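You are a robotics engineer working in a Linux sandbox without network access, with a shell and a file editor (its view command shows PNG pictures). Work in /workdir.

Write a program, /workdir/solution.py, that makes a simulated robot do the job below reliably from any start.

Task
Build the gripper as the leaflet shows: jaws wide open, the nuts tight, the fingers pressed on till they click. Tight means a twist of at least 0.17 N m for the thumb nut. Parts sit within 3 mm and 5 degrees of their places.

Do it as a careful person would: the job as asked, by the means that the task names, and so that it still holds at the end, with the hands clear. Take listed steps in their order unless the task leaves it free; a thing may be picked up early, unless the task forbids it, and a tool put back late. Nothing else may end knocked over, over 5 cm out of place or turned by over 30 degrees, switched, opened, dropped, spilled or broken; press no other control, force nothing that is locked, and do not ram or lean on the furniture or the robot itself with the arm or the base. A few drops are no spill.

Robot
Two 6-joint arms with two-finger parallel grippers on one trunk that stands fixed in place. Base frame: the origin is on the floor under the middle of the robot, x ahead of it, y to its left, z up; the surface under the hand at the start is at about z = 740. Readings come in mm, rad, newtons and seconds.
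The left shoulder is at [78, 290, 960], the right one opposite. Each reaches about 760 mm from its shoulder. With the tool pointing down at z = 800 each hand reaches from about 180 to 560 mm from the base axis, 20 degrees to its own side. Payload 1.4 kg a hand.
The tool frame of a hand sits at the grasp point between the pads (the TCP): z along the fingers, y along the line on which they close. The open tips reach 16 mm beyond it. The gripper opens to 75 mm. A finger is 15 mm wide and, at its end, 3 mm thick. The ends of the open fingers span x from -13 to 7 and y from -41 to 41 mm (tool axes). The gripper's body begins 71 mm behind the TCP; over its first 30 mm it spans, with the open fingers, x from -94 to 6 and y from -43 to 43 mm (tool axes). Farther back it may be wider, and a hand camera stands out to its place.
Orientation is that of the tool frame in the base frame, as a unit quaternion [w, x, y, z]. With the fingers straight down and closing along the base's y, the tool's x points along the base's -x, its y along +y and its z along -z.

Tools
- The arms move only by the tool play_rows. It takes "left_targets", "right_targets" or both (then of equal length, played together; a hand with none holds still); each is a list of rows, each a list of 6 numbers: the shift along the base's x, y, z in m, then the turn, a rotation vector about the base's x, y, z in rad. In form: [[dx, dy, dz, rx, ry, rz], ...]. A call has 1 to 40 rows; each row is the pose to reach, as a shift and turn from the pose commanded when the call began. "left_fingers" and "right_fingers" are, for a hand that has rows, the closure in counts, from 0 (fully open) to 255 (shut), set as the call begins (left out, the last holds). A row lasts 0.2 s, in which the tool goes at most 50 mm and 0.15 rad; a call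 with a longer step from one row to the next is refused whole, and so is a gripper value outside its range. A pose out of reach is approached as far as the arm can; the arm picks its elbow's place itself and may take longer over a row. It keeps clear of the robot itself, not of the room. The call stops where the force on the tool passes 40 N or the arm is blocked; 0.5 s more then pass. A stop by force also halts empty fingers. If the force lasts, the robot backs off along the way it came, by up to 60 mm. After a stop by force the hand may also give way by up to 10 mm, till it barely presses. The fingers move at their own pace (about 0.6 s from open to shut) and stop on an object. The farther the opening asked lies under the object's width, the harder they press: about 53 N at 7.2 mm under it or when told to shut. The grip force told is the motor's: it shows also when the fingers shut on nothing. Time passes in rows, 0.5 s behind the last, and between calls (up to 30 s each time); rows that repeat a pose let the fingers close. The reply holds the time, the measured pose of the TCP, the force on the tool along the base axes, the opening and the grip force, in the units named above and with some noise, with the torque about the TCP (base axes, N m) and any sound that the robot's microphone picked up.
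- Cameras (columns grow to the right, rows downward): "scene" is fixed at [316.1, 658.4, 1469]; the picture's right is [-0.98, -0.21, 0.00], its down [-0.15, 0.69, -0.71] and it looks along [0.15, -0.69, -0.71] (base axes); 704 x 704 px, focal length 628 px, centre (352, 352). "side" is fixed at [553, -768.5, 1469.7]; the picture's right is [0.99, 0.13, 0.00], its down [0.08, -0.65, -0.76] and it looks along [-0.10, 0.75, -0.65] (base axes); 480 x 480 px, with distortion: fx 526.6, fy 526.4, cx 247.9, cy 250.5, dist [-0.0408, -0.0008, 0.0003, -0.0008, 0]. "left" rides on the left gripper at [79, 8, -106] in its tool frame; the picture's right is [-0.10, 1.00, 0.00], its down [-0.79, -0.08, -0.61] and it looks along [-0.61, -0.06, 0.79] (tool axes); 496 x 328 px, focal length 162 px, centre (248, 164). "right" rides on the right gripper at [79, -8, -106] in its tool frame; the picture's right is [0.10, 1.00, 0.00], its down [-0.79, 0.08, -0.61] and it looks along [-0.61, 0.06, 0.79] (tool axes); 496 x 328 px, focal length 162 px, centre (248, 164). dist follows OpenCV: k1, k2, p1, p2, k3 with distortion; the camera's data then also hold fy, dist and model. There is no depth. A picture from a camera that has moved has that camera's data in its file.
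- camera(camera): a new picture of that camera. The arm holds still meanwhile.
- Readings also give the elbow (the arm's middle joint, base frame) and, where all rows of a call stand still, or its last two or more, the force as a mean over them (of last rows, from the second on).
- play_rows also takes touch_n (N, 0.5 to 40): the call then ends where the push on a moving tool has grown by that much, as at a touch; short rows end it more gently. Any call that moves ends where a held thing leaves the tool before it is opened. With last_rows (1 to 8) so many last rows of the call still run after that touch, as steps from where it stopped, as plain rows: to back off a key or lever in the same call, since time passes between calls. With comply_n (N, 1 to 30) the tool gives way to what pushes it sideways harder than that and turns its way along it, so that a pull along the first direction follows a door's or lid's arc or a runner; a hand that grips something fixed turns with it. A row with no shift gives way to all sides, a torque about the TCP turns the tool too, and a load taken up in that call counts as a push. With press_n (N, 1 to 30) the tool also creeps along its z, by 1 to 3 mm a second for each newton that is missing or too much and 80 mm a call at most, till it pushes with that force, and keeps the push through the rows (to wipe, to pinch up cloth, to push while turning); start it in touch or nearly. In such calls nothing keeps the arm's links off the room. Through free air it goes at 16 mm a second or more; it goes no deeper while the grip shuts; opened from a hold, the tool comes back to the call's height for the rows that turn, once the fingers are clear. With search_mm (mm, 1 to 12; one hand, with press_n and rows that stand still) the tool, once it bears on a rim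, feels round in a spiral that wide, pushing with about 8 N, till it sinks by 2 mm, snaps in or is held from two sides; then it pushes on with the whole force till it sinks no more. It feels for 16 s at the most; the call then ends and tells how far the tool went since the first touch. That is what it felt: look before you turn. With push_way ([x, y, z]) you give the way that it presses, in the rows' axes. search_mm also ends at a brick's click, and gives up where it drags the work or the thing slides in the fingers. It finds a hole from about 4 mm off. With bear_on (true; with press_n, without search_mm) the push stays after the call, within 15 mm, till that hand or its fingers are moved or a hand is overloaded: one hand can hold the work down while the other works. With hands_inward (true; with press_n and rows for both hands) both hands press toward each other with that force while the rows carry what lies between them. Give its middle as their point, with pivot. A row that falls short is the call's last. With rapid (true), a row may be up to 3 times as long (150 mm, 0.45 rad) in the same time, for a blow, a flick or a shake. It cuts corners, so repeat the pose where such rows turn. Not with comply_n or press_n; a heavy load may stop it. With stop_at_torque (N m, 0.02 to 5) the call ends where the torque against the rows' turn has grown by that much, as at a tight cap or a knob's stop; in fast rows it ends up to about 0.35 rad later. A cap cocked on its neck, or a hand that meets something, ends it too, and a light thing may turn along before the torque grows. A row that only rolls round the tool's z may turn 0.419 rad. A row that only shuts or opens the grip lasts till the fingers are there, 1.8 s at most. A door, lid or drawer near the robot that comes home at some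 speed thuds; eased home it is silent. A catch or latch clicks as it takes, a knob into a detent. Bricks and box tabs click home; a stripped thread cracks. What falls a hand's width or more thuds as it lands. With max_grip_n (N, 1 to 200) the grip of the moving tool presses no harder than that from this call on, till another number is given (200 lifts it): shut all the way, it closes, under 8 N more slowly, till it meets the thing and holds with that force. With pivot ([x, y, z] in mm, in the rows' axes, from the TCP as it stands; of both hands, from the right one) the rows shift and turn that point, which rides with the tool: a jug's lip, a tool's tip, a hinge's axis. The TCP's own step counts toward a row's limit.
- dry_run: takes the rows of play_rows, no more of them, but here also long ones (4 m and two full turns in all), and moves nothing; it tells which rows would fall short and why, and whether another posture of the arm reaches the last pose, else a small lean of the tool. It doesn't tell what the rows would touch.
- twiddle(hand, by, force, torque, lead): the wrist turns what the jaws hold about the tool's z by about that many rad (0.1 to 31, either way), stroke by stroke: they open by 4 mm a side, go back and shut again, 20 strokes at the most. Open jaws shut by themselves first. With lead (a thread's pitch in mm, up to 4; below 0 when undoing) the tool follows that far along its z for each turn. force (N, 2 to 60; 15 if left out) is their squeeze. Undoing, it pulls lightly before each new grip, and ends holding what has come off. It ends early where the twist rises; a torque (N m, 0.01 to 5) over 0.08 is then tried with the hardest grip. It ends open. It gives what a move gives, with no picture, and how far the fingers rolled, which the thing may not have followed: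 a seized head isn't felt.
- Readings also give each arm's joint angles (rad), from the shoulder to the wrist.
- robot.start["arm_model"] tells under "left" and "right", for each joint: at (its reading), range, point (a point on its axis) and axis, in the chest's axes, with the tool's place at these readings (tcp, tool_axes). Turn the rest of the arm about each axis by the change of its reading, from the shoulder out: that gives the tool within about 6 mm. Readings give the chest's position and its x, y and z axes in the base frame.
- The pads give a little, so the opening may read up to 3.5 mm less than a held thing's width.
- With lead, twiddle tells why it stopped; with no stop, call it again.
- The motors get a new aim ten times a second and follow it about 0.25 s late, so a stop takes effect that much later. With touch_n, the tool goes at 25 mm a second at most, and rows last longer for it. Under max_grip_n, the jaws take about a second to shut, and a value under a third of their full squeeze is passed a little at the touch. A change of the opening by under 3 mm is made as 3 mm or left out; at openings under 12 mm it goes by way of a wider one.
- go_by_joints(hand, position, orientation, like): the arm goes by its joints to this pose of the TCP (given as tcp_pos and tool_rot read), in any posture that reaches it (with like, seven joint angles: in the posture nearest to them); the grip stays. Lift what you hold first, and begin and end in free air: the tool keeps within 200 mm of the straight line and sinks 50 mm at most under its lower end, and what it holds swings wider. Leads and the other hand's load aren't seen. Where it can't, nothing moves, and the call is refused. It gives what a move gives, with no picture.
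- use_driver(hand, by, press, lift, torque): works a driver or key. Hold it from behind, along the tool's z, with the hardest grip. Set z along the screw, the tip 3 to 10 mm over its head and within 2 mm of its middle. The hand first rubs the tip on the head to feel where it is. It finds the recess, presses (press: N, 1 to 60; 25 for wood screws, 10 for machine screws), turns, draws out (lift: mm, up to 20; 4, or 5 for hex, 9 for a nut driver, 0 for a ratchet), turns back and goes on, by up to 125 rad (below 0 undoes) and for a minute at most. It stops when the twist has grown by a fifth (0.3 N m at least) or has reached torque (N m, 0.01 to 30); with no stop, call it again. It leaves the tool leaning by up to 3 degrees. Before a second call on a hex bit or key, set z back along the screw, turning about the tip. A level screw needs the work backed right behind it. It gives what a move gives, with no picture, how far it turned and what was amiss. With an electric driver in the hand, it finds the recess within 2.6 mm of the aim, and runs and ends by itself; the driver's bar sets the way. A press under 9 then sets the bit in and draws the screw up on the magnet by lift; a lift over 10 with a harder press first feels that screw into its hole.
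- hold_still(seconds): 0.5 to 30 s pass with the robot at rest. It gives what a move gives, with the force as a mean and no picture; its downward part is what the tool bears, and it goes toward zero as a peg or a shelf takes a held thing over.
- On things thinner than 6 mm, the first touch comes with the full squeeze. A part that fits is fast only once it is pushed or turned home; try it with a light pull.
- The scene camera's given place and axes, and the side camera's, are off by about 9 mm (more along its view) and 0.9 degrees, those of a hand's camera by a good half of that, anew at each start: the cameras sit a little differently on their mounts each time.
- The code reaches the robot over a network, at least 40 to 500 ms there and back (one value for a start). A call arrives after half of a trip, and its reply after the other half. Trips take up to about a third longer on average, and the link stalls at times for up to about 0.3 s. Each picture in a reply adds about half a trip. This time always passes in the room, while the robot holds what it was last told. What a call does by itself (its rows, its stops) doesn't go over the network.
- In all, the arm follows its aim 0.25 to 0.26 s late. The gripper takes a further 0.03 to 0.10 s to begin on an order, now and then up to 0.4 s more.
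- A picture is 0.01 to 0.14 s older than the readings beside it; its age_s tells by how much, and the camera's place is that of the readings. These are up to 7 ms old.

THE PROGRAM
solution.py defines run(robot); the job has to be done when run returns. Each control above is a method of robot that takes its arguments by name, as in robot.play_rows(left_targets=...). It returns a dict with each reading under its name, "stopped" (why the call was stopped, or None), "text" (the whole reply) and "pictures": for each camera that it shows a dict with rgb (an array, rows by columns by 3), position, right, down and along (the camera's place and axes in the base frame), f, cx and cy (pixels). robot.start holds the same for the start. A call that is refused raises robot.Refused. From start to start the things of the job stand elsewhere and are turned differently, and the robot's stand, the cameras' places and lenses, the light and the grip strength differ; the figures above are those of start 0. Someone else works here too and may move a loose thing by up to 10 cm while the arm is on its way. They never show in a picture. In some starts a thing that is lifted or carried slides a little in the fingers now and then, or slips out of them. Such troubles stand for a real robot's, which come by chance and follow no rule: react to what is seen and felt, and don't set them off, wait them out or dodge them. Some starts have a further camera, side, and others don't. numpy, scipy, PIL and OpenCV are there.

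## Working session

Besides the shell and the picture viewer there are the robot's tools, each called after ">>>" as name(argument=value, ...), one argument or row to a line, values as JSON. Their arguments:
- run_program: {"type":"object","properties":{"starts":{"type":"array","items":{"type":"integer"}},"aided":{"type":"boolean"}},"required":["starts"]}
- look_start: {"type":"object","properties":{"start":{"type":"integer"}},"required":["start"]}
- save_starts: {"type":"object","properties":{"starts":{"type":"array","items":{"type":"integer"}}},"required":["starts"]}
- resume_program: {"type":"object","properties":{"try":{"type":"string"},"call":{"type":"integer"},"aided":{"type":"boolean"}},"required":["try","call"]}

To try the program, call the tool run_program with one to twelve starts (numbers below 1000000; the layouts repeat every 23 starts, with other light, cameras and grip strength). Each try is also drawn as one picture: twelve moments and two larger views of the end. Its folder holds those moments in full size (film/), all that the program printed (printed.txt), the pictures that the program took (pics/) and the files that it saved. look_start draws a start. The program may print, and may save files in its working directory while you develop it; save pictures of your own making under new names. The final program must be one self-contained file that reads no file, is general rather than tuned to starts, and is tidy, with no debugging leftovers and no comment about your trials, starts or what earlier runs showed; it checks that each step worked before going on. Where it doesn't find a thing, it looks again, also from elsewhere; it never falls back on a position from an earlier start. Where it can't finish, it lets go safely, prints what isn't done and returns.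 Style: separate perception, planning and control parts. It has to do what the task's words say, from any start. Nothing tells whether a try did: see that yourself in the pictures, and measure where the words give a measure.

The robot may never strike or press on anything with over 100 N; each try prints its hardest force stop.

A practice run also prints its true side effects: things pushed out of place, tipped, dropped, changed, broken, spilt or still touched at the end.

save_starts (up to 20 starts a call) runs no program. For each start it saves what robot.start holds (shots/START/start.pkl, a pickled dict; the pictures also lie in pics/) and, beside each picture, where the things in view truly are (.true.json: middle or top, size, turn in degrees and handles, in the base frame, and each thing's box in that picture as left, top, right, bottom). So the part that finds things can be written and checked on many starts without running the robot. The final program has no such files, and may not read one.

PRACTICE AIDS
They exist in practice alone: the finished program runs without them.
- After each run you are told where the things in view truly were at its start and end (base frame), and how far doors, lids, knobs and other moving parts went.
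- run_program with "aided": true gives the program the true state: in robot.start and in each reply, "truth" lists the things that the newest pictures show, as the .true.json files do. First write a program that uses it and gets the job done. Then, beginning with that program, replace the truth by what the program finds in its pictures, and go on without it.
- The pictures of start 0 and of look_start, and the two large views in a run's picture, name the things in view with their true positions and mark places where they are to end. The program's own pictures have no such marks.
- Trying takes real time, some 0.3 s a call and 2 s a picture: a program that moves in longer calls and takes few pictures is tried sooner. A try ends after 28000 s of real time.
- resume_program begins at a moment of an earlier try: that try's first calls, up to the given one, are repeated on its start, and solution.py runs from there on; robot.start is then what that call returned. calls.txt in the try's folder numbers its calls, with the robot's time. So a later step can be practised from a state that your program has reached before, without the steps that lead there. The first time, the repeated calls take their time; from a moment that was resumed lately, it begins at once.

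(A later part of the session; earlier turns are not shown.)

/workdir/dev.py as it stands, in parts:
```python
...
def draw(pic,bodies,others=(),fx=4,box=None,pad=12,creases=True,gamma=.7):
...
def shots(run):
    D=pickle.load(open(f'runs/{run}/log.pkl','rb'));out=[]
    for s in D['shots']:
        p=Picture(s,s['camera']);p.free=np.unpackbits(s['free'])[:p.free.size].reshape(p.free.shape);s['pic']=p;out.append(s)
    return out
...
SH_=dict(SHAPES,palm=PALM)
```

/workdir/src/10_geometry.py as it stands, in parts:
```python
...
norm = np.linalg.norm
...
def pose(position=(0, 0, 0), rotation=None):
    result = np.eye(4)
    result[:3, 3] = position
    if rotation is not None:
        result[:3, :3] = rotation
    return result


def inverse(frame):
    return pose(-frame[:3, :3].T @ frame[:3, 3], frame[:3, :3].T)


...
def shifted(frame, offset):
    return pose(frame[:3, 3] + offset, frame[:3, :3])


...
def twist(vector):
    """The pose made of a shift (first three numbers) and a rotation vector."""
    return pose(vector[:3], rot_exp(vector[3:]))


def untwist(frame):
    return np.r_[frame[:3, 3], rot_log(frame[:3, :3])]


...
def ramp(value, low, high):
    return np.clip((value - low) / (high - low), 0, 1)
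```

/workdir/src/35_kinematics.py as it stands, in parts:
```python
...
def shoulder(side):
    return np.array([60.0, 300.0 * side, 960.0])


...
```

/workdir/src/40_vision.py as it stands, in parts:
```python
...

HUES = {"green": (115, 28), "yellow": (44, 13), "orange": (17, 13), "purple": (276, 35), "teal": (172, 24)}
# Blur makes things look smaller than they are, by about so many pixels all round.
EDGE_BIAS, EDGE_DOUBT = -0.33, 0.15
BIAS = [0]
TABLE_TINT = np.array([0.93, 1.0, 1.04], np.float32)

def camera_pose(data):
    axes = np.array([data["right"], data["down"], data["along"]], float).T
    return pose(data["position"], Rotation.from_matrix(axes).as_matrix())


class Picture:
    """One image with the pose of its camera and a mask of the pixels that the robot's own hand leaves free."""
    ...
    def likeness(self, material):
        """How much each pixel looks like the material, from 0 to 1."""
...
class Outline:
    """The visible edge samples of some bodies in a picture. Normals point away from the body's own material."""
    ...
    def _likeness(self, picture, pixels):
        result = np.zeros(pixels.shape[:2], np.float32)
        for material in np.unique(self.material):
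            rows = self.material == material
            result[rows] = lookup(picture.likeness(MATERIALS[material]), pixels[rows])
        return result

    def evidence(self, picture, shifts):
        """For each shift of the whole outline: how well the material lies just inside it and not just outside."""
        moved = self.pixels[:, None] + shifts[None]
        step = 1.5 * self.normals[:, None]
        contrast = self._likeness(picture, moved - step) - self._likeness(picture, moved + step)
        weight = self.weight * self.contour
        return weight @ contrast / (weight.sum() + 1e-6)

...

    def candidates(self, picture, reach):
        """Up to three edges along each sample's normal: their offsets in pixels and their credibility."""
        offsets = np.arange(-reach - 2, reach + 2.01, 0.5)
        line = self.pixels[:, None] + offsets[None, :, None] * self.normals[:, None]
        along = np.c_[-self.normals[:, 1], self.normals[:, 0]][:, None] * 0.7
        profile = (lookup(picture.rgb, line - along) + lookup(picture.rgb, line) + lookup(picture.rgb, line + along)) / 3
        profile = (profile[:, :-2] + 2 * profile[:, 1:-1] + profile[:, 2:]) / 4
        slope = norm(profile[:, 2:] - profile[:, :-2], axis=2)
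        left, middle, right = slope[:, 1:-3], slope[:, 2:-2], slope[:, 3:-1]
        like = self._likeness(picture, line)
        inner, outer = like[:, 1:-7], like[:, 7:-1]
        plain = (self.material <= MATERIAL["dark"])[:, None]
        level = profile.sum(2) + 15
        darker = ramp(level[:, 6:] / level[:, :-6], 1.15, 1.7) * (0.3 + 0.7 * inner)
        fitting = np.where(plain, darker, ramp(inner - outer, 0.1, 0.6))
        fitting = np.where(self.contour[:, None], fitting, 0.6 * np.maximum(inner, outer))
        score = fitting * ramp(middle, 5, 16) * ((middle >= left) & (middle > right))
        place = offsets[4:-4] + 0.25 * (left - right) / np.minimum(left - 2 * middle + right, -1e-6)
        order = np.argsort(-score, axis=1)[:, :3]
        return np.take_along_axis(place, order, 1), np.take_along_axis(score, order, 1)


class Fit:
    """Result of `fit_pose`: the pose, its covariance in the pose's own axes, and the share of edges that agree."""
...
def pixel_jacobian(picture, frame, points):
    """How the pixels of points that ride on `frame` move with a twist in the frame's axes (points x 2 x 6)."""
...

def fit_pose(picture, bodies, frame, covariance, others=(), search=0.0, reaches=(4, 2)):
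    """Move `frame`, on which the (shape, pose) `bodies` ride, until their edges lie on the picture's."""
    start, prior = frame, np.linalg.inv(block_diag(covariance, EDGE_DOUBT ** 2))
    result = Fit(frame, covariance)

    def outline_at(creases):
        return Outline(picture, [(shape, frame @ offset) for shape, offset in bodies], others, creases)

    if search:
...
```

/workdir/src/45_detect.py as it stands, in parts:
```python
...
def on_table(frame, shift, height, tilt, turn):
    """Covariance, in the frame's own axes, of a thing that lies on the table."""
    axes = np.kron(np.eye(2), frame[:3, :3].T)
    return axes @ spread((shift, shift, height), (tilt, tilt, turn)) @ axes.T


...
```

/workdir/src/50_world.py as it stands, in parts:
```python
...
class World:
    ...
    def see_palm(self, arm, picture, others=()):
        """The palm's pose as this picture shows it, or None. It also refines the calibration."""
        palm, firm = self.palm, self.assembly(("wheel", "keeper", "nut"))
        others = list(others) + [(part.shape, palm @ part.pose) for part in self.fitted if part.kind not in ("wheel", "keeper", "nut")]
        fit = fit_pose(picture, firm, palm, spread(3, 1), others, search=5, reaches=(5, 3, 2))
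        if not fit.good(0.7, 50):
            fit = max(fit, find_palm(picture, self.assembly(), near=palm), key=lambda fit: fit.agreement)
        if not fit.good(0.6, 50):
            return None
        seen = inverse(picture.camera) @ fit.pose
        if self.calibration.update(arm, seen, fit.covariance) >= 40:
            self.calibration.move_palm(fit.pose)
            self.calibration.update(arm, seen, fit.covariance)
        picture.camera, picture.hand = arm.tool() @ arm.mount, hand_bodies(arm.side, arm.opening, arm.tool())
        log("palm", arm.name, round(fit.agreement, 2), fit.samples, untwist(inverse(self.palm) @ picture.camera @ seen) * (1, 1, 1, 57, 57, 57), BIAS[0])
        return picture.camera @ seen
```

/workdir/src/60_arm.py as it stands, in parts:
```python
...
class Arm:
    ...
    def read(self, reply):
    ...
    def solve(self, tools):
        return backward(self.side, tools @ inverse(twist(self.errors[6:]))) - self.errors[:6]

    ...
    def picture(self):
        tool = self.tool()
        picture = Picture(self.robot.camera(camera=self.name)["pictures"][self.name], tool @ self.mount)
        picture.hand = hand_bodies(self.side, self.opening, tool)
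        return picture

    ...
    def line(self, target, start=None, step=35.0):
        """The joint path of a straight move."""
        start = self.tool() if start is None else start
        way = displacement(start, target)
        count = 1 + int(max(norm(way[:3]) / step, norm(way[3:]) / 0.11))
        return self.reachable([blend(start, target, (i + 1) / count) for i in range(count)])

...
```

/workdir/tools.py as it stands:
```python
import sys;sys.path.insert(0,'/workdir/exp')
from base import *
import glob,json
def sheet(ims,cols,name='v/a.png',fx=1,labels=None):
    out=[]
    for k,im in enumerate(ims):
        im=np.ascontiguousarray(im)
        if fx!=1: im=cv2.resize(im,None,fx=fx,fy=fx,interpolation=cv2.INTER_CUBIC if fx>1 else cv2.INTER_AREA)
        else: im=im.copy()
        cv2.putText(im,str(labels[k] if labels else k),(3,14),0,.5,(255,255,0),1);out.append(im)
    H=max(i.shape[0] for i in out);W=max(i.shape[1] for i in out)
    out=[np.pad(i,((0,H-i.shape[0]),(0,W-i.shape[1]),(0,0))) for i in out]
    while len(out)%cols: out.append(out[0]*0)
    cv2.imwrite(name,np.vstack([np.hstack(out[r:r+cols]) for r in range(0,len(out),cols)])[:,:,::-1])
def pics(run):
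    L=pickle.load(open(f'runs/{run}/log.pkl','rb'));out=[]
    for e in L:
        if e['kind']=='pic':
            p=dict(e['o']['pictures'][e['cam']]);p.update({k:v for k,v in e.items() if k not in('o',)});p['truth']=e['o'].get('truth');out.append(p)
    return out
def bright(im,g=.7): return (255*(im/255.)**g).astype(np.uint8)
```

View /workdir/v/a.png

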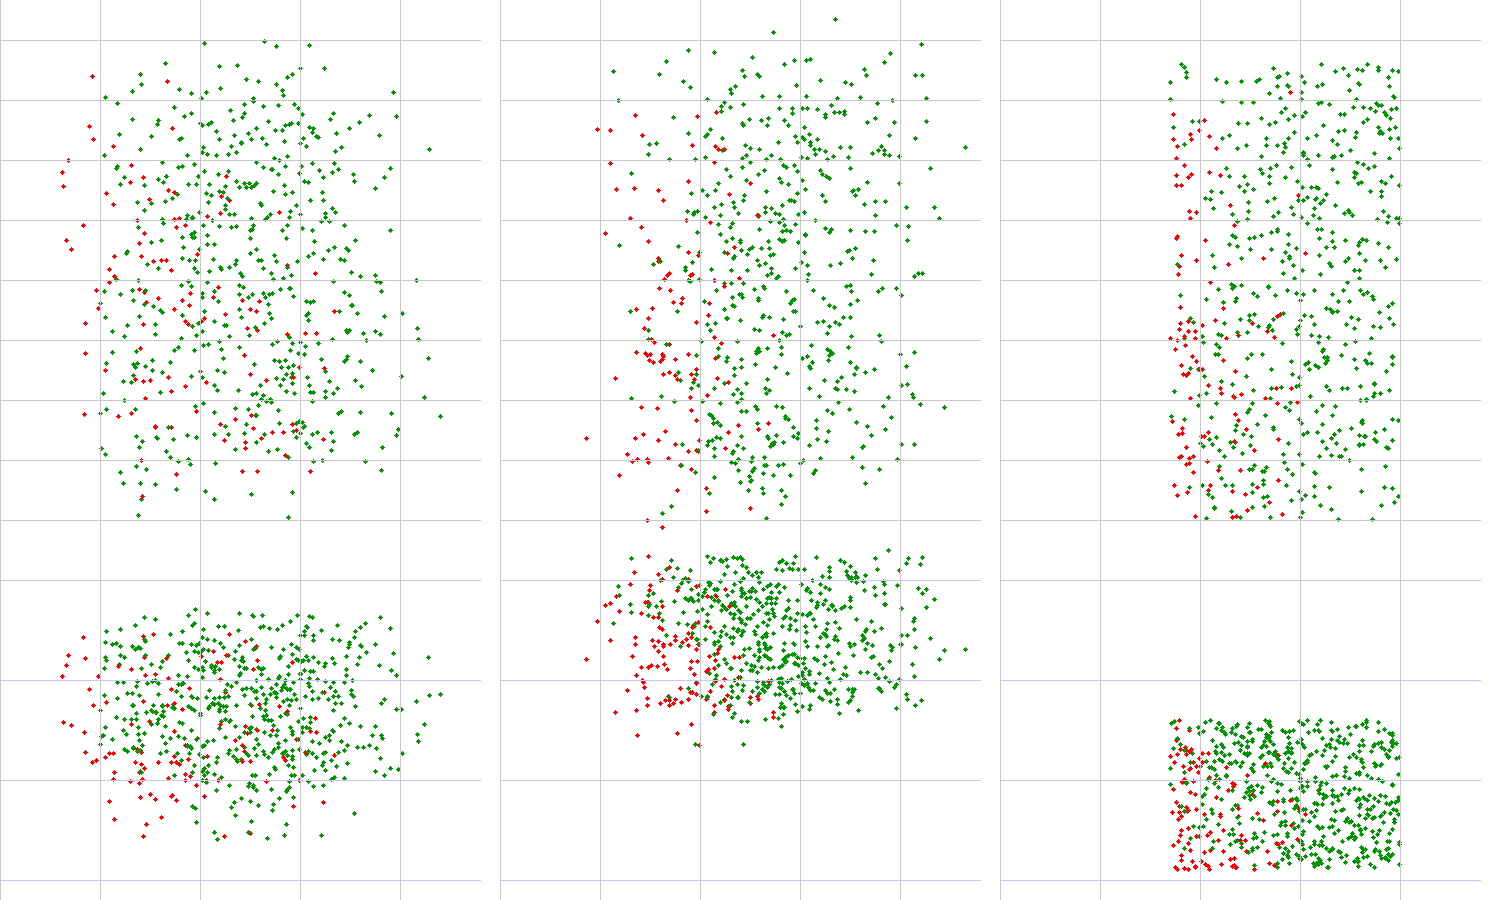

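```bash
cd /workdir && cat > t24.py <<'E'
from dev import *
import re
D=pickle.load(open('runs/011_start3/dry.pkl','rb'))
T=np.array([d[0] for d in D]);Q=np.array([d[1] for d in D]);bad=np.array(['body' in d[2] for d in D])
short=np.array([float(re.search(r'short by ([\d.]+)',d[2]).group(1)) if 'short' in d[2] else 0 for d in D])
P=lambda p:T[:,:3,:3]@np.array(p,float)+T[:,:3,3]
W=P((-44,0,-166.3));C=P((79,-8,-106));B=P((-94,0,-90));X=P((0,0,0))
slope=Q[:,1]+Q[:,2]+Q[:,3]
J4=W-74*np.c_[np.sin(slope)*np.cos(Q[:,0]),np.sin(slope)*np.sin(Q[:,0]),np.cos(slope)]
S=shoulder(-1)
F={}
for n,p in dict(W=W,C=C,B=B,X=X,J4=J4).items():
    F[n+'x']=p[:,0];F[n+'r']=norm(p[:,:2]-S[:2],axis=1);F[n+'d']=norm(p-S,axis=1)
    for hw in (100,150,200): F[n+'box%d'%hw]=np.hypot(np.maximum(p[:,0]-100,0),np.maximum(np.abs(p[:,1])-hw,0))
    F[n+'0']=norm(p[:,:2],axis=1)
F['q3']=-Q[:,2];F['q4']=Q[:,3];F['q2']=Q[:,1]
left=np.ones(len(bad),bool)
for it in range(6):
    best=None
    for n,f in F.items():
        for th in np.sort(f[left&bad]):
            m=left&(f<=th);s=(m&bad).sum()-1.5*(m&~bad).sum()
            if best is None or s>best[0]: best=(s,n,th,(m&bad).sum(),(m&~bad).sum())
    print(best);left&=F[best[1]]>best[2]
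    if not (left&bad).any(): break
for i in np.flatnonzero(left&bad): print(Q[i],X[i],W[i],C[i],short[i])
E
python3 t24.py | cut -c1-200
```

```text
(np.float64(35.0), 'Wbox150', np.float64(91.90888816041952), np.int64(56), np.int64(14))
(np.float64(11.0), 'Cx', np.float64(98.96080341988925), np.int64(11), np.int64(0))
(np.float64(5.0), 'Xr', np.float64(136.65604298331584), np.int64(5), np.int64(0))
(np.float64(3.0), 'Wx', np.float64(110.89905942840483), np.int64(3), np.int64(0))
(np.float64(3.0), 'Xbox100', np.float64(82.56122912146165), np.int64(3), np.int64(0))
(np.float64(2.0), 'Cr', np.float64(64.04052392788053), np.int64(2), np.int64(0))
[-0.554 -0.072  2.871 -0.246  0.482  0.365] [ 298.909 -340.8    811.934] [ 213.895 -395.155  951.254] [ 179.58  -303.186  855.371] 11.0
[ 1.104  0.318  1.958  0.865 -0.    -0.349] [202.487 -50.753 857.193] [ 207.646   -7.119 1023.509] [ 201.086 -130.182  963.165] 9.0
[ 1.052  0.805  1.863 -0.359  0.069  1.092] [282.435 191.408 777.441] [273.244  73.476 902.338] [176.291 124.372 819.641] 48.0
[ 0.574  0.323  2.95  -0.928  0.112  0.598] [ 267.46  -114.412  768.404] [ 214.628 -200.008  907.952] [ 146.682 -161.792  795.027] 58.0
[ 1.279  1.169  0.918  1.036 -0.001 -0.918] [232.958 152.9   753.785] [206.041 185.593 920.513] [285.025  91.703 859.07 ] 57.0
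[ 1.016  0.523  2.376 -0.499 -0.212  1.285] [278.667  65.074 775.979] [227.853 -28.921 910.791] [155.605  45.233 820.733] 68.0
[ 0.75  -0.053  2.768 -0.169  0.042  0.292] [ 238.008 -107.378  803.364] [ 209.    -161.281  964.127] [ 139.801 -184.281  847.887] 30.0
[-0.853  0.047  2.292  0.96  -0.007  0.202] [ 177.492 -422.945  865.947] [ 216.973 -479.783 1023.434] [ 143.754 -370.998  983.012] 31.0
[ 0.82   0.094  2.643  0.106 -0.059 -1.553] [ 280.256 -142.699  794.011] [ 208.711 -140.538  950.435] [ 315.601 -211.379  901.597] 8.0
[ 0.905  0.356  2.511  0.096 -0.03  -1.755] [ 274.995 -104.527  754.243] [ 214.057 -104.033  915.109] [ 334.062 -147.497  864.722] 16.0
[ 1.053  0.774  1.692  0.721  0.257 -0.956] [235.712  23.557 752.64 ] [258.654  48.534 921.286] [299.829 -53.455 839.237] 8.0
[ 0.495 -0.044  2.772 -0.198  0.083  0.608] [ 277.925 -138.39   808.118] [ 239.72  -203.068  962.872] [ 158.845 -168.894  857.418] 12.0
[ 0.593  0.095  2.689  0.211  0.137 -0.478] [ 210.805 -195.145  769.692] [ 224.021 -189.458  941.112] [ 176.374 -287.676  857.973] 15.0
[-0.639 -0.021  2.623  0.466 -0.016 -1.691] [ 204.645 -465.061  805.995] [ 218.3   -417.53   970.755] [ 167.113 -531.589  914.191] 22.0
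[ 1.227  0.74   1.511  1.11  -0.304 -0.334] [233.17   -5.069 833.828] [198.332  86.137 975.46 ] [217.828 -48.561 957.982] 7.0
[1.02  0.667 1.81  0.448 0.013 0.513] [246.893  49.414 768.737] [268.119  38.644 939.105] [171.832 -14.597 857.109] 10.0
[ 1.09   0.576  2.088 -0.38   0.049  0.555] [257.223 145.44  806.877] [238.488  42.001 943.043] [171.686  45.657 823.238] 61.0
[ 0.602  0.027  2.977 -0.44   0.041  0.532] [ 223.832 -152.081  768.251] [ 192.245 -209.178  927.418] [ 109.457 -195.694  818.82 ] 65.0
[ 0.031 -0.029  2.949 -0.128 -0.058 -0.45 ] [ 230.345 -323.452  760.13 ] [ 210.118 -295.284  928.621] [ 130.853 -361.956  838.615] 42.0
[ 0.616 -0.175  2.933 -0.167 -0.453  0.183] [ 263.838 -236.077  799.07 ] [ 190.739 -207.509  952.145] [ 139.117 -260.289  836.479] 34.0
[ 0.733  0.468  2.512 -0.561  0.157  1.24 ] [297.442   4.242 780.008] [ 272.928 -108.248  907.824] [185.424 -23.136 845.15 ] 9.0
[ 1.068  0.374  2.46  -0.197 -0.075 -1.278] [276.957 -18.823 776.924] [196.721 -51.677 925.499] [ 305.749 -111.279  867.278] 20.0
[ 0.404 -0.358  2.74   0.614  0.268 -1.784] [ 228.619 -225.039  829.053] [ 198.299 -240.872  997.641] [ 279.688 -312.958  913.924] 5.0
[ 0.32   0.131  2.765  0.183 -0.214  0.518] [ 205.953 -266.4    755.616] [ 227.89  -244.286  924.795] [ 114.487 -239.896  847.663] 30.0
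[ 1.255  0.927  1.275  0.853 -0.004 -0.477] [218.331 117.632 779.604] [206.103 147.475 948.576] [235.771  32.6   879.636] 32.0
[ 1.209  0.809  2.046 -0.561  0.081 -1.383] [269.779 171.08  756.963] [199.096  67.93  875.097] [323.623  66.3   817.485] 63.0
[1.161 0.547 1.602 0.71  0.15  0.521] [186.454 107.394 865.07 ] [ 225.796   81.388 1030.502] [131.623  22.068 950.241] 14.0
[-1.16   0.02   2.533  0.877  0.229  1.221] [ 184.3   -390.042  840.566] [ 135.907 -474.304  982.516] [ 226.442 -372.703  964.922] 44.0
[ 1.033  0.283  2.358 -0.125 -0.065  0.722] [238.127  34.655 811.768] [217.251 -36.075 967.181] [135.045 -34.918 857.317] 24.0
[-0.036  0.189  2.696  0.149  0.023  0.257] [ 234.028 -291.366  754.425] [ 257.792 -307.21   924.059] [ 144.963 -278.192  851.557] 17.0
[ 1.181  0.551  2.04   0.239  0.238 -0.974] [204.072  61.298 767.639] [196.769  33.298 937.21 ] [266.266 -31.79  838.403] 69.0
[ 1.126  0.789  1.703  0.8    0.01  -0.544] [221.051 -11.282 755.127] [228.708  53.979 914.106] [244.866 -74.6   868.99 ] 11.0
[-0.67   0.17   2.613  0.477 -0.02   0.682] [ 188.331 -370.501  776.737] [ 215.236 -422.957  938.341] [ 174.835 -301.474  888.96 ] 36.0
[-0.617  0.205  2.72  -0.011 -0.03  -0.518] [ 209.057 -438.519  750.051] [ 224.446 -416.661  919.983] [ 113.113 -423.001  840.022] 51.0
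[ 1.194  1.157  0.936  0.871 -0.116  1.011] [236.127 193.996 752.251] [250.104 180.901 923.204] [142.805 160.628 840.107] 76.0
[ 0.905  0.292  2.604 -0.458  0.07   0.616] [241.134  -9.583 784.87 ] [221.625 -94.344 933.285] [140.39  -86.659 822.963] 65.0
[-0.756 -0.24   2.705  0.347  0.034  0.346] [ 216.662 -419.417  822.834] [ 191.962 -424.391  993.001] [ 149.214 -334.347  898.694] 15.0
[ 0.257 -0.145  2.882 -0.28  -0.021 -0.109] [ 305.183 -244.14   805.865] [ 234.268 -254.253  962.264] [ 185.614 -290.362  839.146] 8.0
[-0.899  0.054  2.782 -0.531  0.342 -0.171] [ 290.547 -511.776  819.682] [ 196.919 -472.302  958.488] [ 172.297 -452.364  824.977] 53.0
```

```bash
cd /workdir && cat >> t24.py <<'E'
print('----')
from scipy.optimize import differential_evolution
def boxd(p,x,y,z): return norm(np.maximum(np.c_[p[:,0]-x,np.abs(p[:,1])-y,p[:,2]-z],0),axis=1)
def margin(v):
    x1,z1,x2,y2,rc,rw,rj,rx,rb,rs,y1=v
    m=[]
    for p,r in ((C,rc),(W,rw),(J4,rj),(X,rx),(B,rb)):
        m+= [boxd(p,x1,y1,z1)-r,boxd(p,x2,y2,2000)-r,norm(p[:,:2]-S[:2],axis=1)-rs-r]
    return np.array(m)
def cost(v):
    m=margin(v).min(0)
    return np.sum(1/(1+np.exp(np.clip(np.where(bad,-m,m)/5,-30,30))))
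r=differential_evolution(cost,[(50,200),(800,1000),(0,200),(20,250),(20,80),(20,90),(20,90),(0,50),(0,60),(10,80),(300,700)],seed=1,maxiter=150,popsize=15,tol=1e-4,polish=False)
print(r.x,r.fun);M=margin(r.x);m=M.min(0);print((bad&(m>0)).sum(),(~bad&(m<0)).sum(),np.sort(m[bad])[-25:]);print(np.bincount(M.argmin(0)[bad&(m<0)],minlength=15).reshape(5,3))
for i in np.flatnonzero(bad&(m>8)): print(X[i],W[i],C[i],short[i],m[i].round())
E
python3 t24.py | sed -n '/----/,$p' | cut -c1-200
```

```text
----
[161.398 848.119  53.369 152.454  20.003  20.245  20.019  36.737  59.995  30.489 443.545] 46.73377039908295
20 13 [-1.128 -0.741 -0.458 -0.428 -0.388  0.28   0.45   2.883  3.497  4.022  4.212  4.326  5.26   5.341  7.578  8.208  9.503 10.711 10.943 11.181 11.566 12.846 17.384 18.527 28.466]
[[26  0  2]
 [ 0  0  0]
 [ 0  0  4]
 [27  0  0]
 [36  4  0]]
[265.371  -1.792 856.671] [163.123 -73.016 975.264] [ 287.844 -109.151  930.902] 15.0 17.0
[234.6    -4.663 835.229] [175.695 -67.995 983.926] [ 188.276 -126.182  860.294] 12.0 10.0
[ 189.26  -314.479  889.134] [ 134.489 -352.559 1047.695] [ 153.39  -231.496  985.923] 16.0 13.0
[ 252.073 -128.038  825.525] [ 182.595 -169.074  977.449] [ 287.402 -224.884  908.674] 16.0 11.0
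[ 202.591 -124.461  866.096] [ 188.702 -246.429  986.606] [  98.961 -151.814  943.9  ] 3.0 8.0
[ 204.645 -465.061  805.995] [ 218.3   -417.53   970.755] [ 167.113 -531.589  914.191] 22.0 12.0
[ 209.078 -379.174  842.008] [ 210.577 -295.891  992.519] [ 106.192 -344.356  917.792] 37.0 11.0
[ 226.714 -102.174  852.789] [ 153.136  -63.005 1003.267] [ 256.932 -147.659  973.45 ] 4.0 11.0
[ 228.619 -225.039  829.053] [ 198.299 -240.872  997.641] [ 279.688 -312.958  913.924] 5.0 28.0
[ 216.662 -419.417  822.834] [ 191.962 -424.391  993.001] [ 149.214 -334.347  898.694] 15.0 19.0
```

```bash
cd /workdir && cat >> t24.py <<'E'
print('====')
for a,b,c,d in ((205,190,200,220),(215,195,205,225),(200,185,200,220),(210,190,200,200)):
    m=np.min([W[:,0]-a,C[:,0]-b,X[:,0]-c,B[:,0]-d],0);print(a,b,c,d,(bad&(m>0)).sum(),(~bad&(m<0)).sum(),np.sort(m[bad])[-5:])
E
python3 t24.py | sed -n '/====/,$p' | cut -c1-200; ls runs/010_start3/pics | tail -5
python3 - <<'E'
from dev import *
S=[s for s in shots('010_start3') if s['tag']=='both'][-4:]
ims=[]
for s in S:
    p=s['pic'];B=[(SH_[k],f) for k,f in s['bodies']]
    ims.append(draw(p,B,fx=2.4,box=(90,0,410,200)))
sheet(ims,2)
E
```

```text
====
205 190 200 220 1 164 [-6.437 -4.576 -4.386 -2.017  0.321]
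215 195 205 225 0 187 [-11.437  -9.576  -9.386  -7.017  -4.679]
200 185 200 220 3 156 [-5.058 -2.017  0.321  0.424  0.614]
210 190 200 200 2 160 [-4.386 -3.897 -2.354 17.983 20.321]
180_right.png
187_right.json
187_right.png
192_right.json
192_right.png
```

View /workdir/v/a.png

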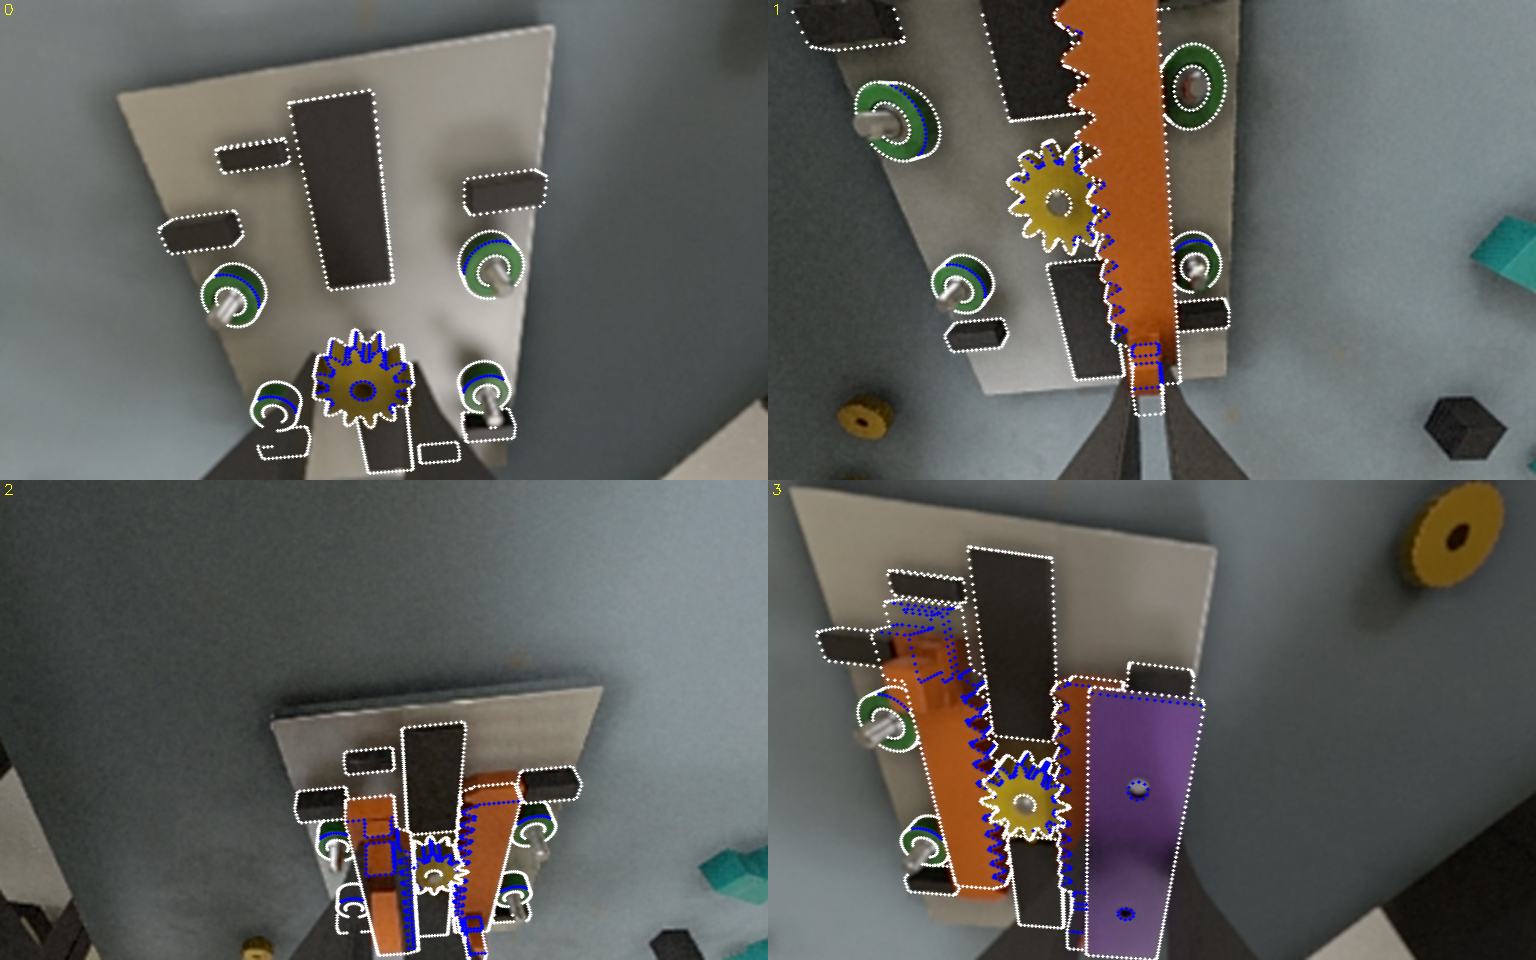

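```bash
cd /workdir && cat > t25.py <<'E'
from dev import *
def stats(p):
    p.likeness('orange');h,s,v=cv2.split(p._maps['hsv'])
    m=(s>.5)&(s*v>.15)&((h<70)|(h>350))
    hh=np.where(h[m]>350,h[m]-360,h[m]);c=np.histogram(hh,np.arange(-10,71,4))[0]
    return c
rows=[]
for run in ('010_start3','010_start22'):
    S=shots(run)
    for arm in('left','right'):
        P=[s['pic'] for s in S if s.get('arm')==arm]
        print(run,arm,np.sum([stats(p) for p in P],0)//100, np.std([p.balance/p.balance[1] for p in P],0),np.mean([p.balance/p.balance[1] for p in P],0))
print(np.arange(-8,71,4))
for i in range(0,40,2):
    st=pickle.load(open(f'shots/{i}/start.pkl','rb'))
    for cam in('left','right'):
        d=st['pictures'][cam];p=Picture(d,camera_pose(d));c=stats(p)
        if c.sum()>150: print(i,cam[0],' '.join('%3d'%min(999,x) for x in c),p.balance/p.balance[1])
E
python3 t25.py | cut -c1-170
```

```text
010_start3 left [  0   0   0   2   4  15  60 192  17   5   9  40  23   7   0   0   0   0   0   0] [0.004 0.    0.009] [1.031 1.    1.019]
010_start3 right [ 1  1  1  3  8 30 86 81 12  9 19 60 51 32  0  0  0  0  0  0] [0.005 0.    0.013] [1.01  1.    1.051]
010_start22 left [ 0  0  0  0  0  5 25 30  1  0  1  3 17 12  0  0  0  0  0  0] [0.002 0.    0.005] [1.004 1.    1.023]
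010_start22 right [  0   0   0   0   1   9  85 159  16   1   3  19  52  24   1   0   0   0   0   0] [0.006 0.    0.009] [0.981 1.    1.051]
[-8 -4  0  4  8 12 16 20 24 28 32 36 40 44 48 52 56 60 64 68]
0 l   2   1   2   4  13  68 735 999 875  16  43 125  36  37   0   0   0   0   0   0 [1.009 1.    1.02 ]
0 r   2   4   4  14  45 168 435 181  19  14  18  61  95  89   0   0   0   0   0   0 [0.991 1.    1.022]
2 l   2   0   3   3  15 149 669 999 999  24  22  50  96 128   0   0   0   0   0   0 [0.97  1.    1.049]
2 r   2   3   3   4  13 100 336 999 961   6  29 168  37 146   0   0   0   0   0   0 [1.001 1.    1.049]
4 l   2   3   3   8  14  77 305 999 406  36  25 159  46 112   0   0   0   0   0   0 [0.986 1.    1.071]
4 r   0   0   0   0   4 106 413 468  14   0  43 148  40 113   0   0   0   0   0   0 [0.992 1.    1.059]
6 l   1   0   6   4  12  23 302 999  19  12  25 148 254 145   2   0   0   0   0   0 [0.998 1.    1.006]
6 r   0   3   5  18  44  94 250 398  25  11   9  69 225   3   0   0   0   0   0   0 [0.986 1.    0.984]
8 l   0   2   0   2   1  24 320 999 999   8  12  48 216  94 159   0   0   0   0   0 [0.945 1.    1.032]
8 r   2   2   5   9  18  76 260 623  80  12  16  81  58  27 122   0   0   0   0   0 [0.956 1.    1.026]
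10 l   2   2   2   6   8  60 299 999 351   5  32 197  62 151   0   0   0   0   0   0 [0.994 1.    0.994]
10 r   1   4   3  35  60  97 421 999 585  12  52 314  73 133   0   0   0   0   0   0 [0.986 1.    1.002]
12 l   0   0   0   0   4  84 999 999 999  26  28 106 127  56   0   0   0   0   0   0 [0.95  1.    1.029]
12 r   3   3   4  22  68 156 623 999 925  15  71 158  31  62   0   0   0   0   0   0 [0.969 1.    1.01 ]
14 l   3   1   4   8  14  70 228 999 999  10  13  59 135  70   0   0   0   0   0   0 [0.97  1.    1.023]
14 r   4   2   6   8  27 144 277 999 266  26  85 291  99  66   0   0   0   0   0   0 [0.954 1.    1.04 ]
16 l   0   0   0   0   0  29 333 999 999   7   4  82 106 133  31   3   0   0   0   0 [0.995 1.    1.049]
16 r   3   1   1   3  21 113 297 399  26  10  32 208 127   9   0   0   0   0   0   0 [0.988 1.    1.067]
18 l   1   2   6   8  16 105 267 999 780   8  28 215 144  48   0   0   0   0   0   0 [0.965 1.    1.04 ]
18 r   0   1   2   3   7  29 240 380  58  13  23 105  77 161  37   0   0   0   0   0 [1.037 1.    0.997]
20 l   0   0   0   0   1  39 853 999 407   5  12  43  66 102   0   0   0   0   0   0 [1.001 1.    1.   ]
20 r   2   1  10  10  46 252 653 999 802  54  49 133  85 263   0   0   0   0   0   0 [1.007 1.    1.007]
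22 l   1   3   2   5  13  51 200 999 999   4   4  15  39  70  22   0   0   0   0   0 [1.006 1.    1.026]
22 r   1   1   7  10   6  72 321 379 121  25  36 137 140 104  16   0   0   0   0   1 [0.975 1.    1.048]
24 l   1   3   1   7  12  44 264 999 999   6   8  64  67  67   0   0   0   0   0   0 [1.021 1.    1.015]
24 r   4   3   6  15  21  71 184 999 633  17  21 198  71  27   2   0   0   0   0   0 [1.013 1.    1.004]
26 l   1   1   0   2  13  71 322 999 236   9  33 242 109   6   0   0   0   0   0   0 [0.995 1.    0.992]
26 r   1   5   3  45  79 143 325 999 344   6  51 302  58  35   0   0   0   0   0   0 [1.012 1.    1.03 ]
28 l   5   1   4  11  31 221 576 999 999  17  22  75  69  86   0   0   0   0   0   0 [0.996 1.    1.021]
28 r   1   1   3   9  27 225 594 999 999  17   5 102  78  49   0   0   0   0   0   0 [0.994 1.    1.018]
30 l   1   1   1   4  35  83 457 999 999  14  11 188 165 101   6   0   0   0   0   0 [1.076 1.    0.966]
30 r   6   1  12  82 147 178 834 999 999  65  47 263 252  13   3   0   0   0   0   0 [0.985 1.    1.03 ]
32 l   4   3   3   5  37 261 908 999 999   2  17  42  74 119   6   0   0   0   0   0 [1.006 1.    1.006]
32 r   0   1   5  12  53 128 275 999  25   7  21 162  42 135   4   0   0   0   0   0 [1.04  1.    0.957]
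34 l   0   0   0   0   1  99 999 999 999  30  11  74 130  59   0   0   0   0   0   0 [1.032 1.    1.   ]
34 r   0   2   8  11  28 120 308 999 535  16  29 266  44   4   0   0   0   0   0   0 [1.013 1.    1.015]
36 l   3   4   3   8  20 154 560 999 803   8  39 178  90  76   0   0   0   0   0   0 [1.031 1.    1.04 ]
36 r   1   0   1  14  43 255 999 853  27  13  26 334 102  46   0   0   0   0   0   0 [1.075 1.    0.985]
38 l   2   4   2   9  23  88 999 999 999  11  28  71 125 151   0   0   0   0   0   0 [1.017 1.    0.984]
38 r   2   6   4   3  20  85 293  98  18  18  50 117 126  98   0   0   0   0   0   0 [0.997 1.    0.992]
```

```bash
cd /workdir && cat > t26.py <<'E'
from dev import *
def show(p,B,others=(),fx=700,pad=8):
    o=Outline(p,B,others,True);places,scores=o.candidates(p,2)
    ok=((np.abs(places+.3)<.9)&(scores>.25)).any(1)
    H,W=p.free.shape
    x0,y0=np.clip(o.pixels.min(0)-pad,0,[W-20,H-20]).astype(int);x1,y1=np.clip(o.pixels.max(0)+pad,[x0+20,y0+20],[W,H]).astype(int)
    fx=fx/max(x1-x0,y1-y0)
    im=cv2.resize(bright(p.rgb[y0:y1,x0:x1]),None,fx=fx,fy=fx,interpolation=cv2.INTER_CUBIC)
    for px,c,k in zip(o.pixels,o.contour,ok):
        u=((px-[x0,y0]+.5)*fx-.5)*16
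        cv2.circle(im,(int(u[0]),int(u[1])),22,((255,255,255) if k else (255,0,0)) if c else ((0,255,255) if k else (0,0,255)),-1,cv2.LINE_AA,4)
    return im
if __name__=='__main__':
    S=[s for s in shots('010_start3') if s['tag']=='part' and s['bodies'][0][0] in('rack','pinion')][-3:]+[s for s in shots('010_start3') if s['tag']=='both'][-3:-2]
    ims=[]
    for s in S:
        p=s['pic'];B=[(SH_[k],f) for k,f in s['bodies'] if k in('rack','pinion')][:1]
        ims.append(show(p,B))
    sheet(ims,2)
E
python3 t26.py
```

```text
(no output)
```

View /workdir/v/a.png

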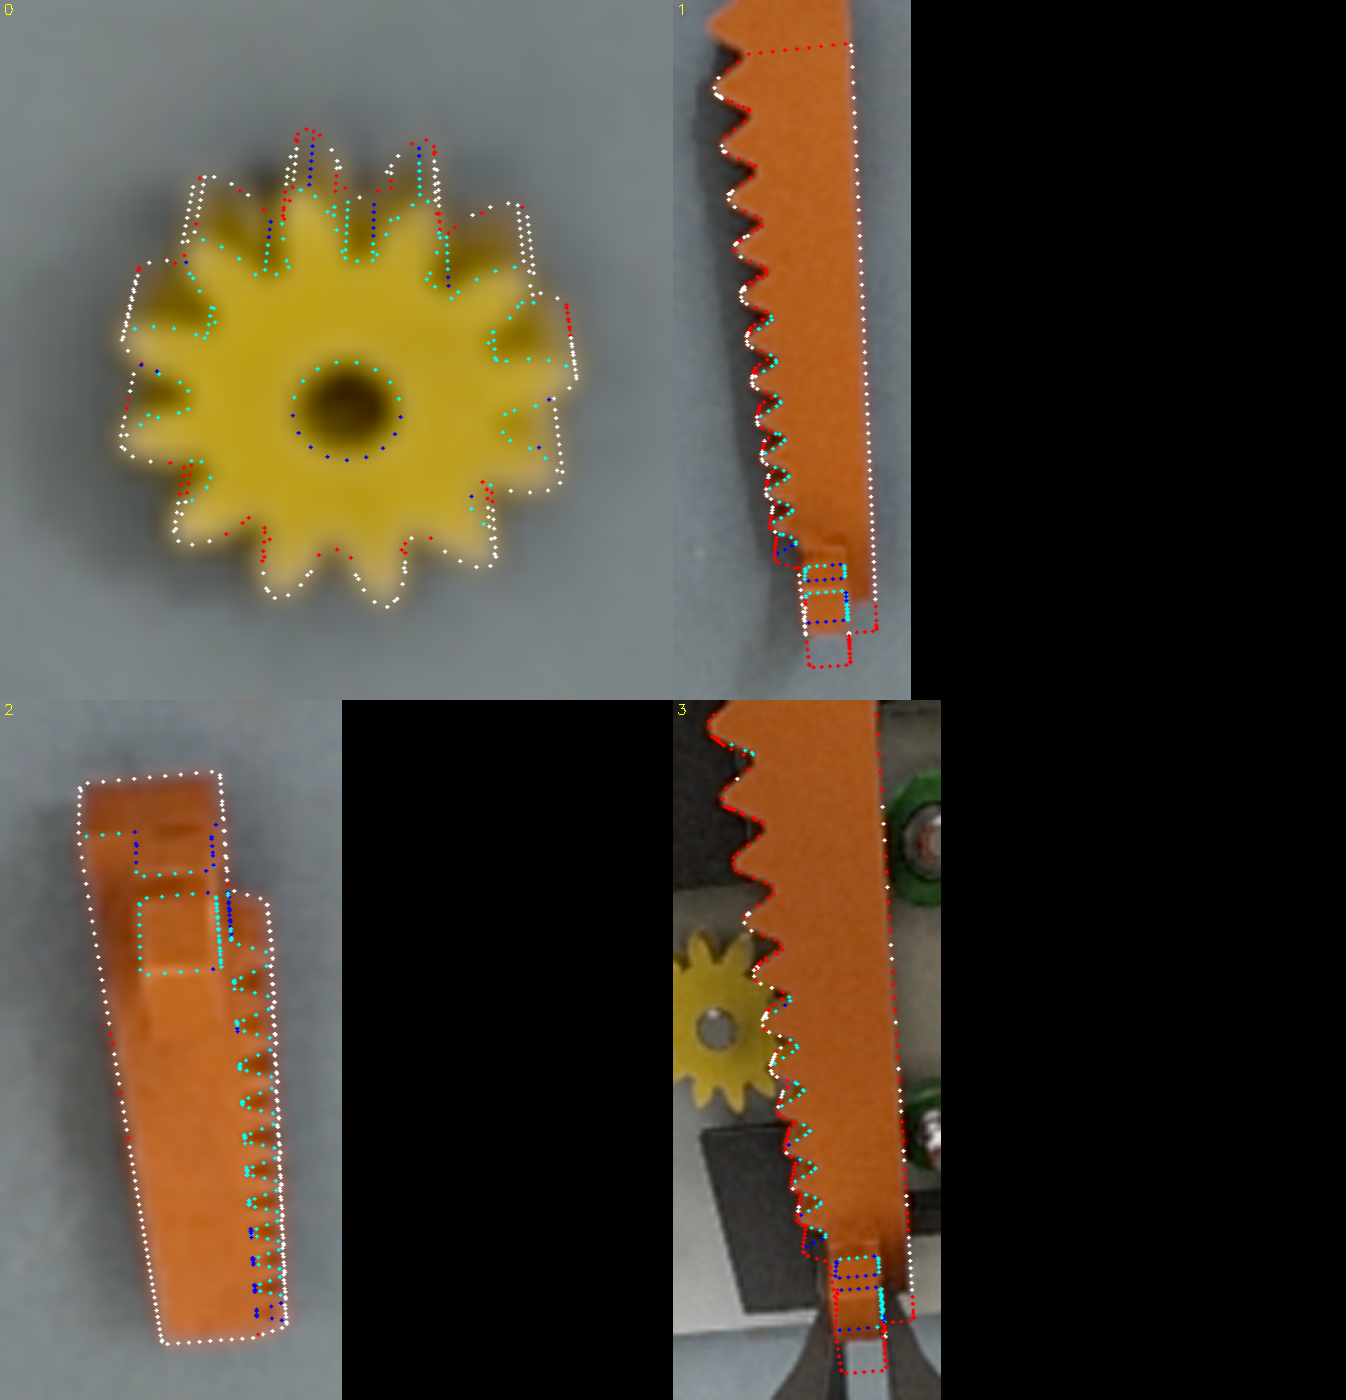

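```bash
cd /workdir && cp src/40_vision.py v/40_old.py && python3 - <<'E'
import re
s=open('src/40_vision.py').read()
s=s.replace('''HUES = {"green": (115, 28), "yellow": (44, 13), "orange": (17, 13),''','''HUES = {"green": (115, 28), "yellow": (43, 13), "orange": (16, 14),''')
old=s[s.index('    def evidence(self'):s.index('    def candidates(self')]
new='''    def best_shifts(self, picture, motion, reach, count):
        """The shifts, at most `reach` pixels, after which the material lies just inside the outline and not outside it.

        `motion` tells how each sample moves with a shift (samples x 2 x 2)."""
        stride = 1.0 if reach < 6 else 1.5
        steps = np.arange(-int(reach / stride), int(reach / stride) + 1) * stride
        shifts = np.stack(np.meshgrid(steps, steps), -1).reshape(-1, 2)
        moved, normals = self.pixels[:, None] + (motion @ shifts.T).transpose(0, 2, 1), self.normals[:, None]
        contrast = self._likeness(picture, moved - 1.5 * normals) - self._likeness(picture, moved + 2 * normals)
        weight = self.weight * self.contour
        score = weight @ contrast / (weight.sum() + 1e-6) - 0.04 * (shifts ** 2).sum(1) / reach ** 2
        around = cv2.dilate(np.float32(score).reshape(len(steps), -1), np.ones((3, 3))).ravel()
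        peaks = np.flatnonzero((np.float32(score) >= around) & (score >= score.max() - 0.3 * abs(score.max())))
        return shifts[peaks[np.argsort(-score[peaks])[:count]]]

'''
s=s.replace(old,new)
s=s.replace('''        like = self._likeness(picture, line)
        inner, outer = like[:, 1:-7], like[:, 7:-1]
''','''        like, chroma = self._likeness(picture, line), np.ptp(profile * picture.balance, axis=2) + 0.01
        inner, outer = like[:, 1:-7], like[:, 7:-1]
        farther = self._likeness(picture, line[:, 7:-1] + 1.5 * self.normals[:, None])
        bare = np.minimum(outer, np.maximum(farther, chroma[:, 6:] / chroma[:, :-6]))
''')
s=s.replace("darker, ramp(inner - outer, 0.1, 0.6))","darker, ramp(inner - bare, 0.1, 0.6))")
old=s[s.index('def fit_pose('):]
new='''def refine_pose(picture, bodies, frame, start, prior, others, reaches):
    for reach in reaches:
        outline = Outline(picture, [(shape, frame @ offset) for shape, offset in bodies], others, creases=reach <= 2)
        if len(outline) < 6:
            return Fit(start, np.linalg.inv(prior)[:6, :6])
        places, scores = outline.candidates(picture, reach)
        jacobian = np.c_[np.einsum("nij,ni->nj", pixel_jacobian(picture, frame, outline.points), outline.normals), outline.contour]
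        drift, step, rows = np.r_[untwist(inverse(start) @ frame), -EDGE_BIAS], np.zeros(7), np.arange(len(outline))
        trust = 4.0 / (1 + len(outline) / 350)
        for width in np.r_[np.geomspace(0.7 * reach, 0.45, 7), 0.45]:
            misses = places - (jacobian @ step)[:, None]
            votes = scores / (1 + (misses / width) ** 2) ** 2
            best = votes.argmax(1)
            weight = votes[rows, best] * outline.weight * trust
            information = prior + jacobian.T @ (jacobian * weight[:, None])
            step = np.linalg.solve(information, jacobian.T @ (weight * places[rows, best]) - prior @ drift)
        frame = frame @ twist(step[:6])
    agrees = ((np.abs(misses) < 0.8) & (scores > 0.25)).any(1)[outline.contour]
    return Fit(frame, np.linalg.inv(information)[:6, :6], agrees.mean() if len(agrees) else 0.0, len(agrees))


def fit_pose(picture, bodies, frame, covariance, others=(), search=0.0, reaches=(4, 2), tries=1):
    """Move `frame`, on which the (shape, pose) `bodies` ride, until their edges lie on the picture's.

    With `search`, the fit starts from the `tries` best places within so many pixels."""
    prior, seeds = np.linalg.inv(block_diag(covariance, EDGE_DOUBT ** 2)), [frame]
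    if search:
        outline = Outline(picture, [(shape, frame @ offset) for shape, offset in bodies], others)
        if len(outline) >= 6:
            jacobian = pixel_jacobian(picture, frame, outline.points)[..., :3]
            mean = jacobian.mean(0)
            gain = covariance[:3, :3] @ mean.T @ np.linalg.inv(mean @ covariance[:3, :3] @ mean.T + 0.25 * np.eye(2))
            seeds = [frame @ pose(gain @ shift) for shift in outline.best_shifts(picture, jacobian @ gain, search, tries)]
    return max((refine_pose(picture, bodies, seed, frame, prior, others, reaches) for seed in seeds), key=lambda fit: fit.agreement)
'''
s=s.replace(old,new).replace("BIAS = [0]\n","")
open('src/40_vision.py','w').write(s)
s=open('src/50_world.py').read().replace(", BIAS[0])",")");open('src/50_world.py','w').write(s)
E
cat > t27.py <<'E'
from dev import *
import time
rng=np.random.default_rng(0)
for s in shots('010_start3'):
    p=s['pic']
    if s['tag']=='part':
        k,f=s['bodies'][0];out=[]
        t0=time.time()
        for i in range(4):
            g=shifted(f,np.r_[rng.normal(0,5,2),0]);fit=fit_pose(p,[(SH_[k],np.eye(4))],g,on_table(g,10,2,.5,6),search=20,reaches=(6,4,2),tries=3)
            out.append('%.2f %s'%(fit.agreement,(fit.pose-f)[:3,3].round(1)))
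        print(k,*out,'%.2f'%((time.time()-t0)/4))
E
python3 t27.py | cut -c1-170
```

```text
wheel 0.99 [ 0.3  0.3 -0.9] 0.99 [ 0.3  0.3 -0.9] 0.99 [ 0.3  0.3 -0.9] 0.99 [ 0.3  0.3 -1. ] 0.02
wheel 1.00 [ 0.3 -0.6 -1.4] 1.00 [ 0.3 -0.6 -1.4] 1.00 [ 0.3 -0.5 -1.3] 1.00 [ 0.3 -0.6 -1.4] 0.02
wheel 1.00 [ 0.7  0.3 -1. ] 1.00 [ 0.7  0.3 -1.1] 1.00 [ 0.7  0.3 -1.1] 1.00 [ 0.7  0.3 -1. ] 0.02
wheel 0.99 [ 1.8  0.5 -1.7] 0.99 [ 1.6  0.5 -1.6] 0.99 [ 1.7  0.5 -1.6] 0.99 [ 1.6  0.5 -1.5] 0.02
wheel 1.00 [ 0.1 -0.  -0.2] 1.00 [ 0.1 -0.1 -0.3] 1.00 [ 0.1 -0.  -0.2] 1.00 [ 0.1 -0.  -0.3] 0.02
pinion 0.81 [ 0.6  0.1 -0.3] 0.80 [ 0.7  0.1 -0.4] 0.81 [ 0.7  0.1 -0.3] 0.80 [ 0.7  0.1 -0.4] 0.06
pinion 0.74 [ 0.2  0.1 -0.2] 0.74 [ 0.1  0.  -0.1] 0.74 [ 0.1  0.  -0.1] 0.74 [ 0.1  0.  -0.1] 0.07
rack 0.78 [-7.7 -1.  -0.8] 0.79 [-7.7 -1.  -0.8] 0.78 [-7.7 -1.  -0.8] 0.78 [-7.7 -1.  -0.8] 0.16
rack 1.00 [-0.1 -0.1  0.2] 1.00 [-0.1 -0.1  0.1] 1.00 [-0.2 -0.1  0.2] 1.00 [-0.1 -0.1  0.2] 0.08
keeper 0.92 [ 0.1  0.1 -0.3] 0.92 [ 0.1  0.1 -0.3] 0.93 [ 0.1  0.1 -0.3] 0.93 [ 0.1  0.1 -0.3] 0.04
keeper 0.98 [ 0.3  1.6 -1. ] 0.98 [ 0.3  1.6 -1. ] 0.98 [ 0.3  1.7 -1.1] 0.98 [ 0.3  1.7 -1.1] 0.04
```

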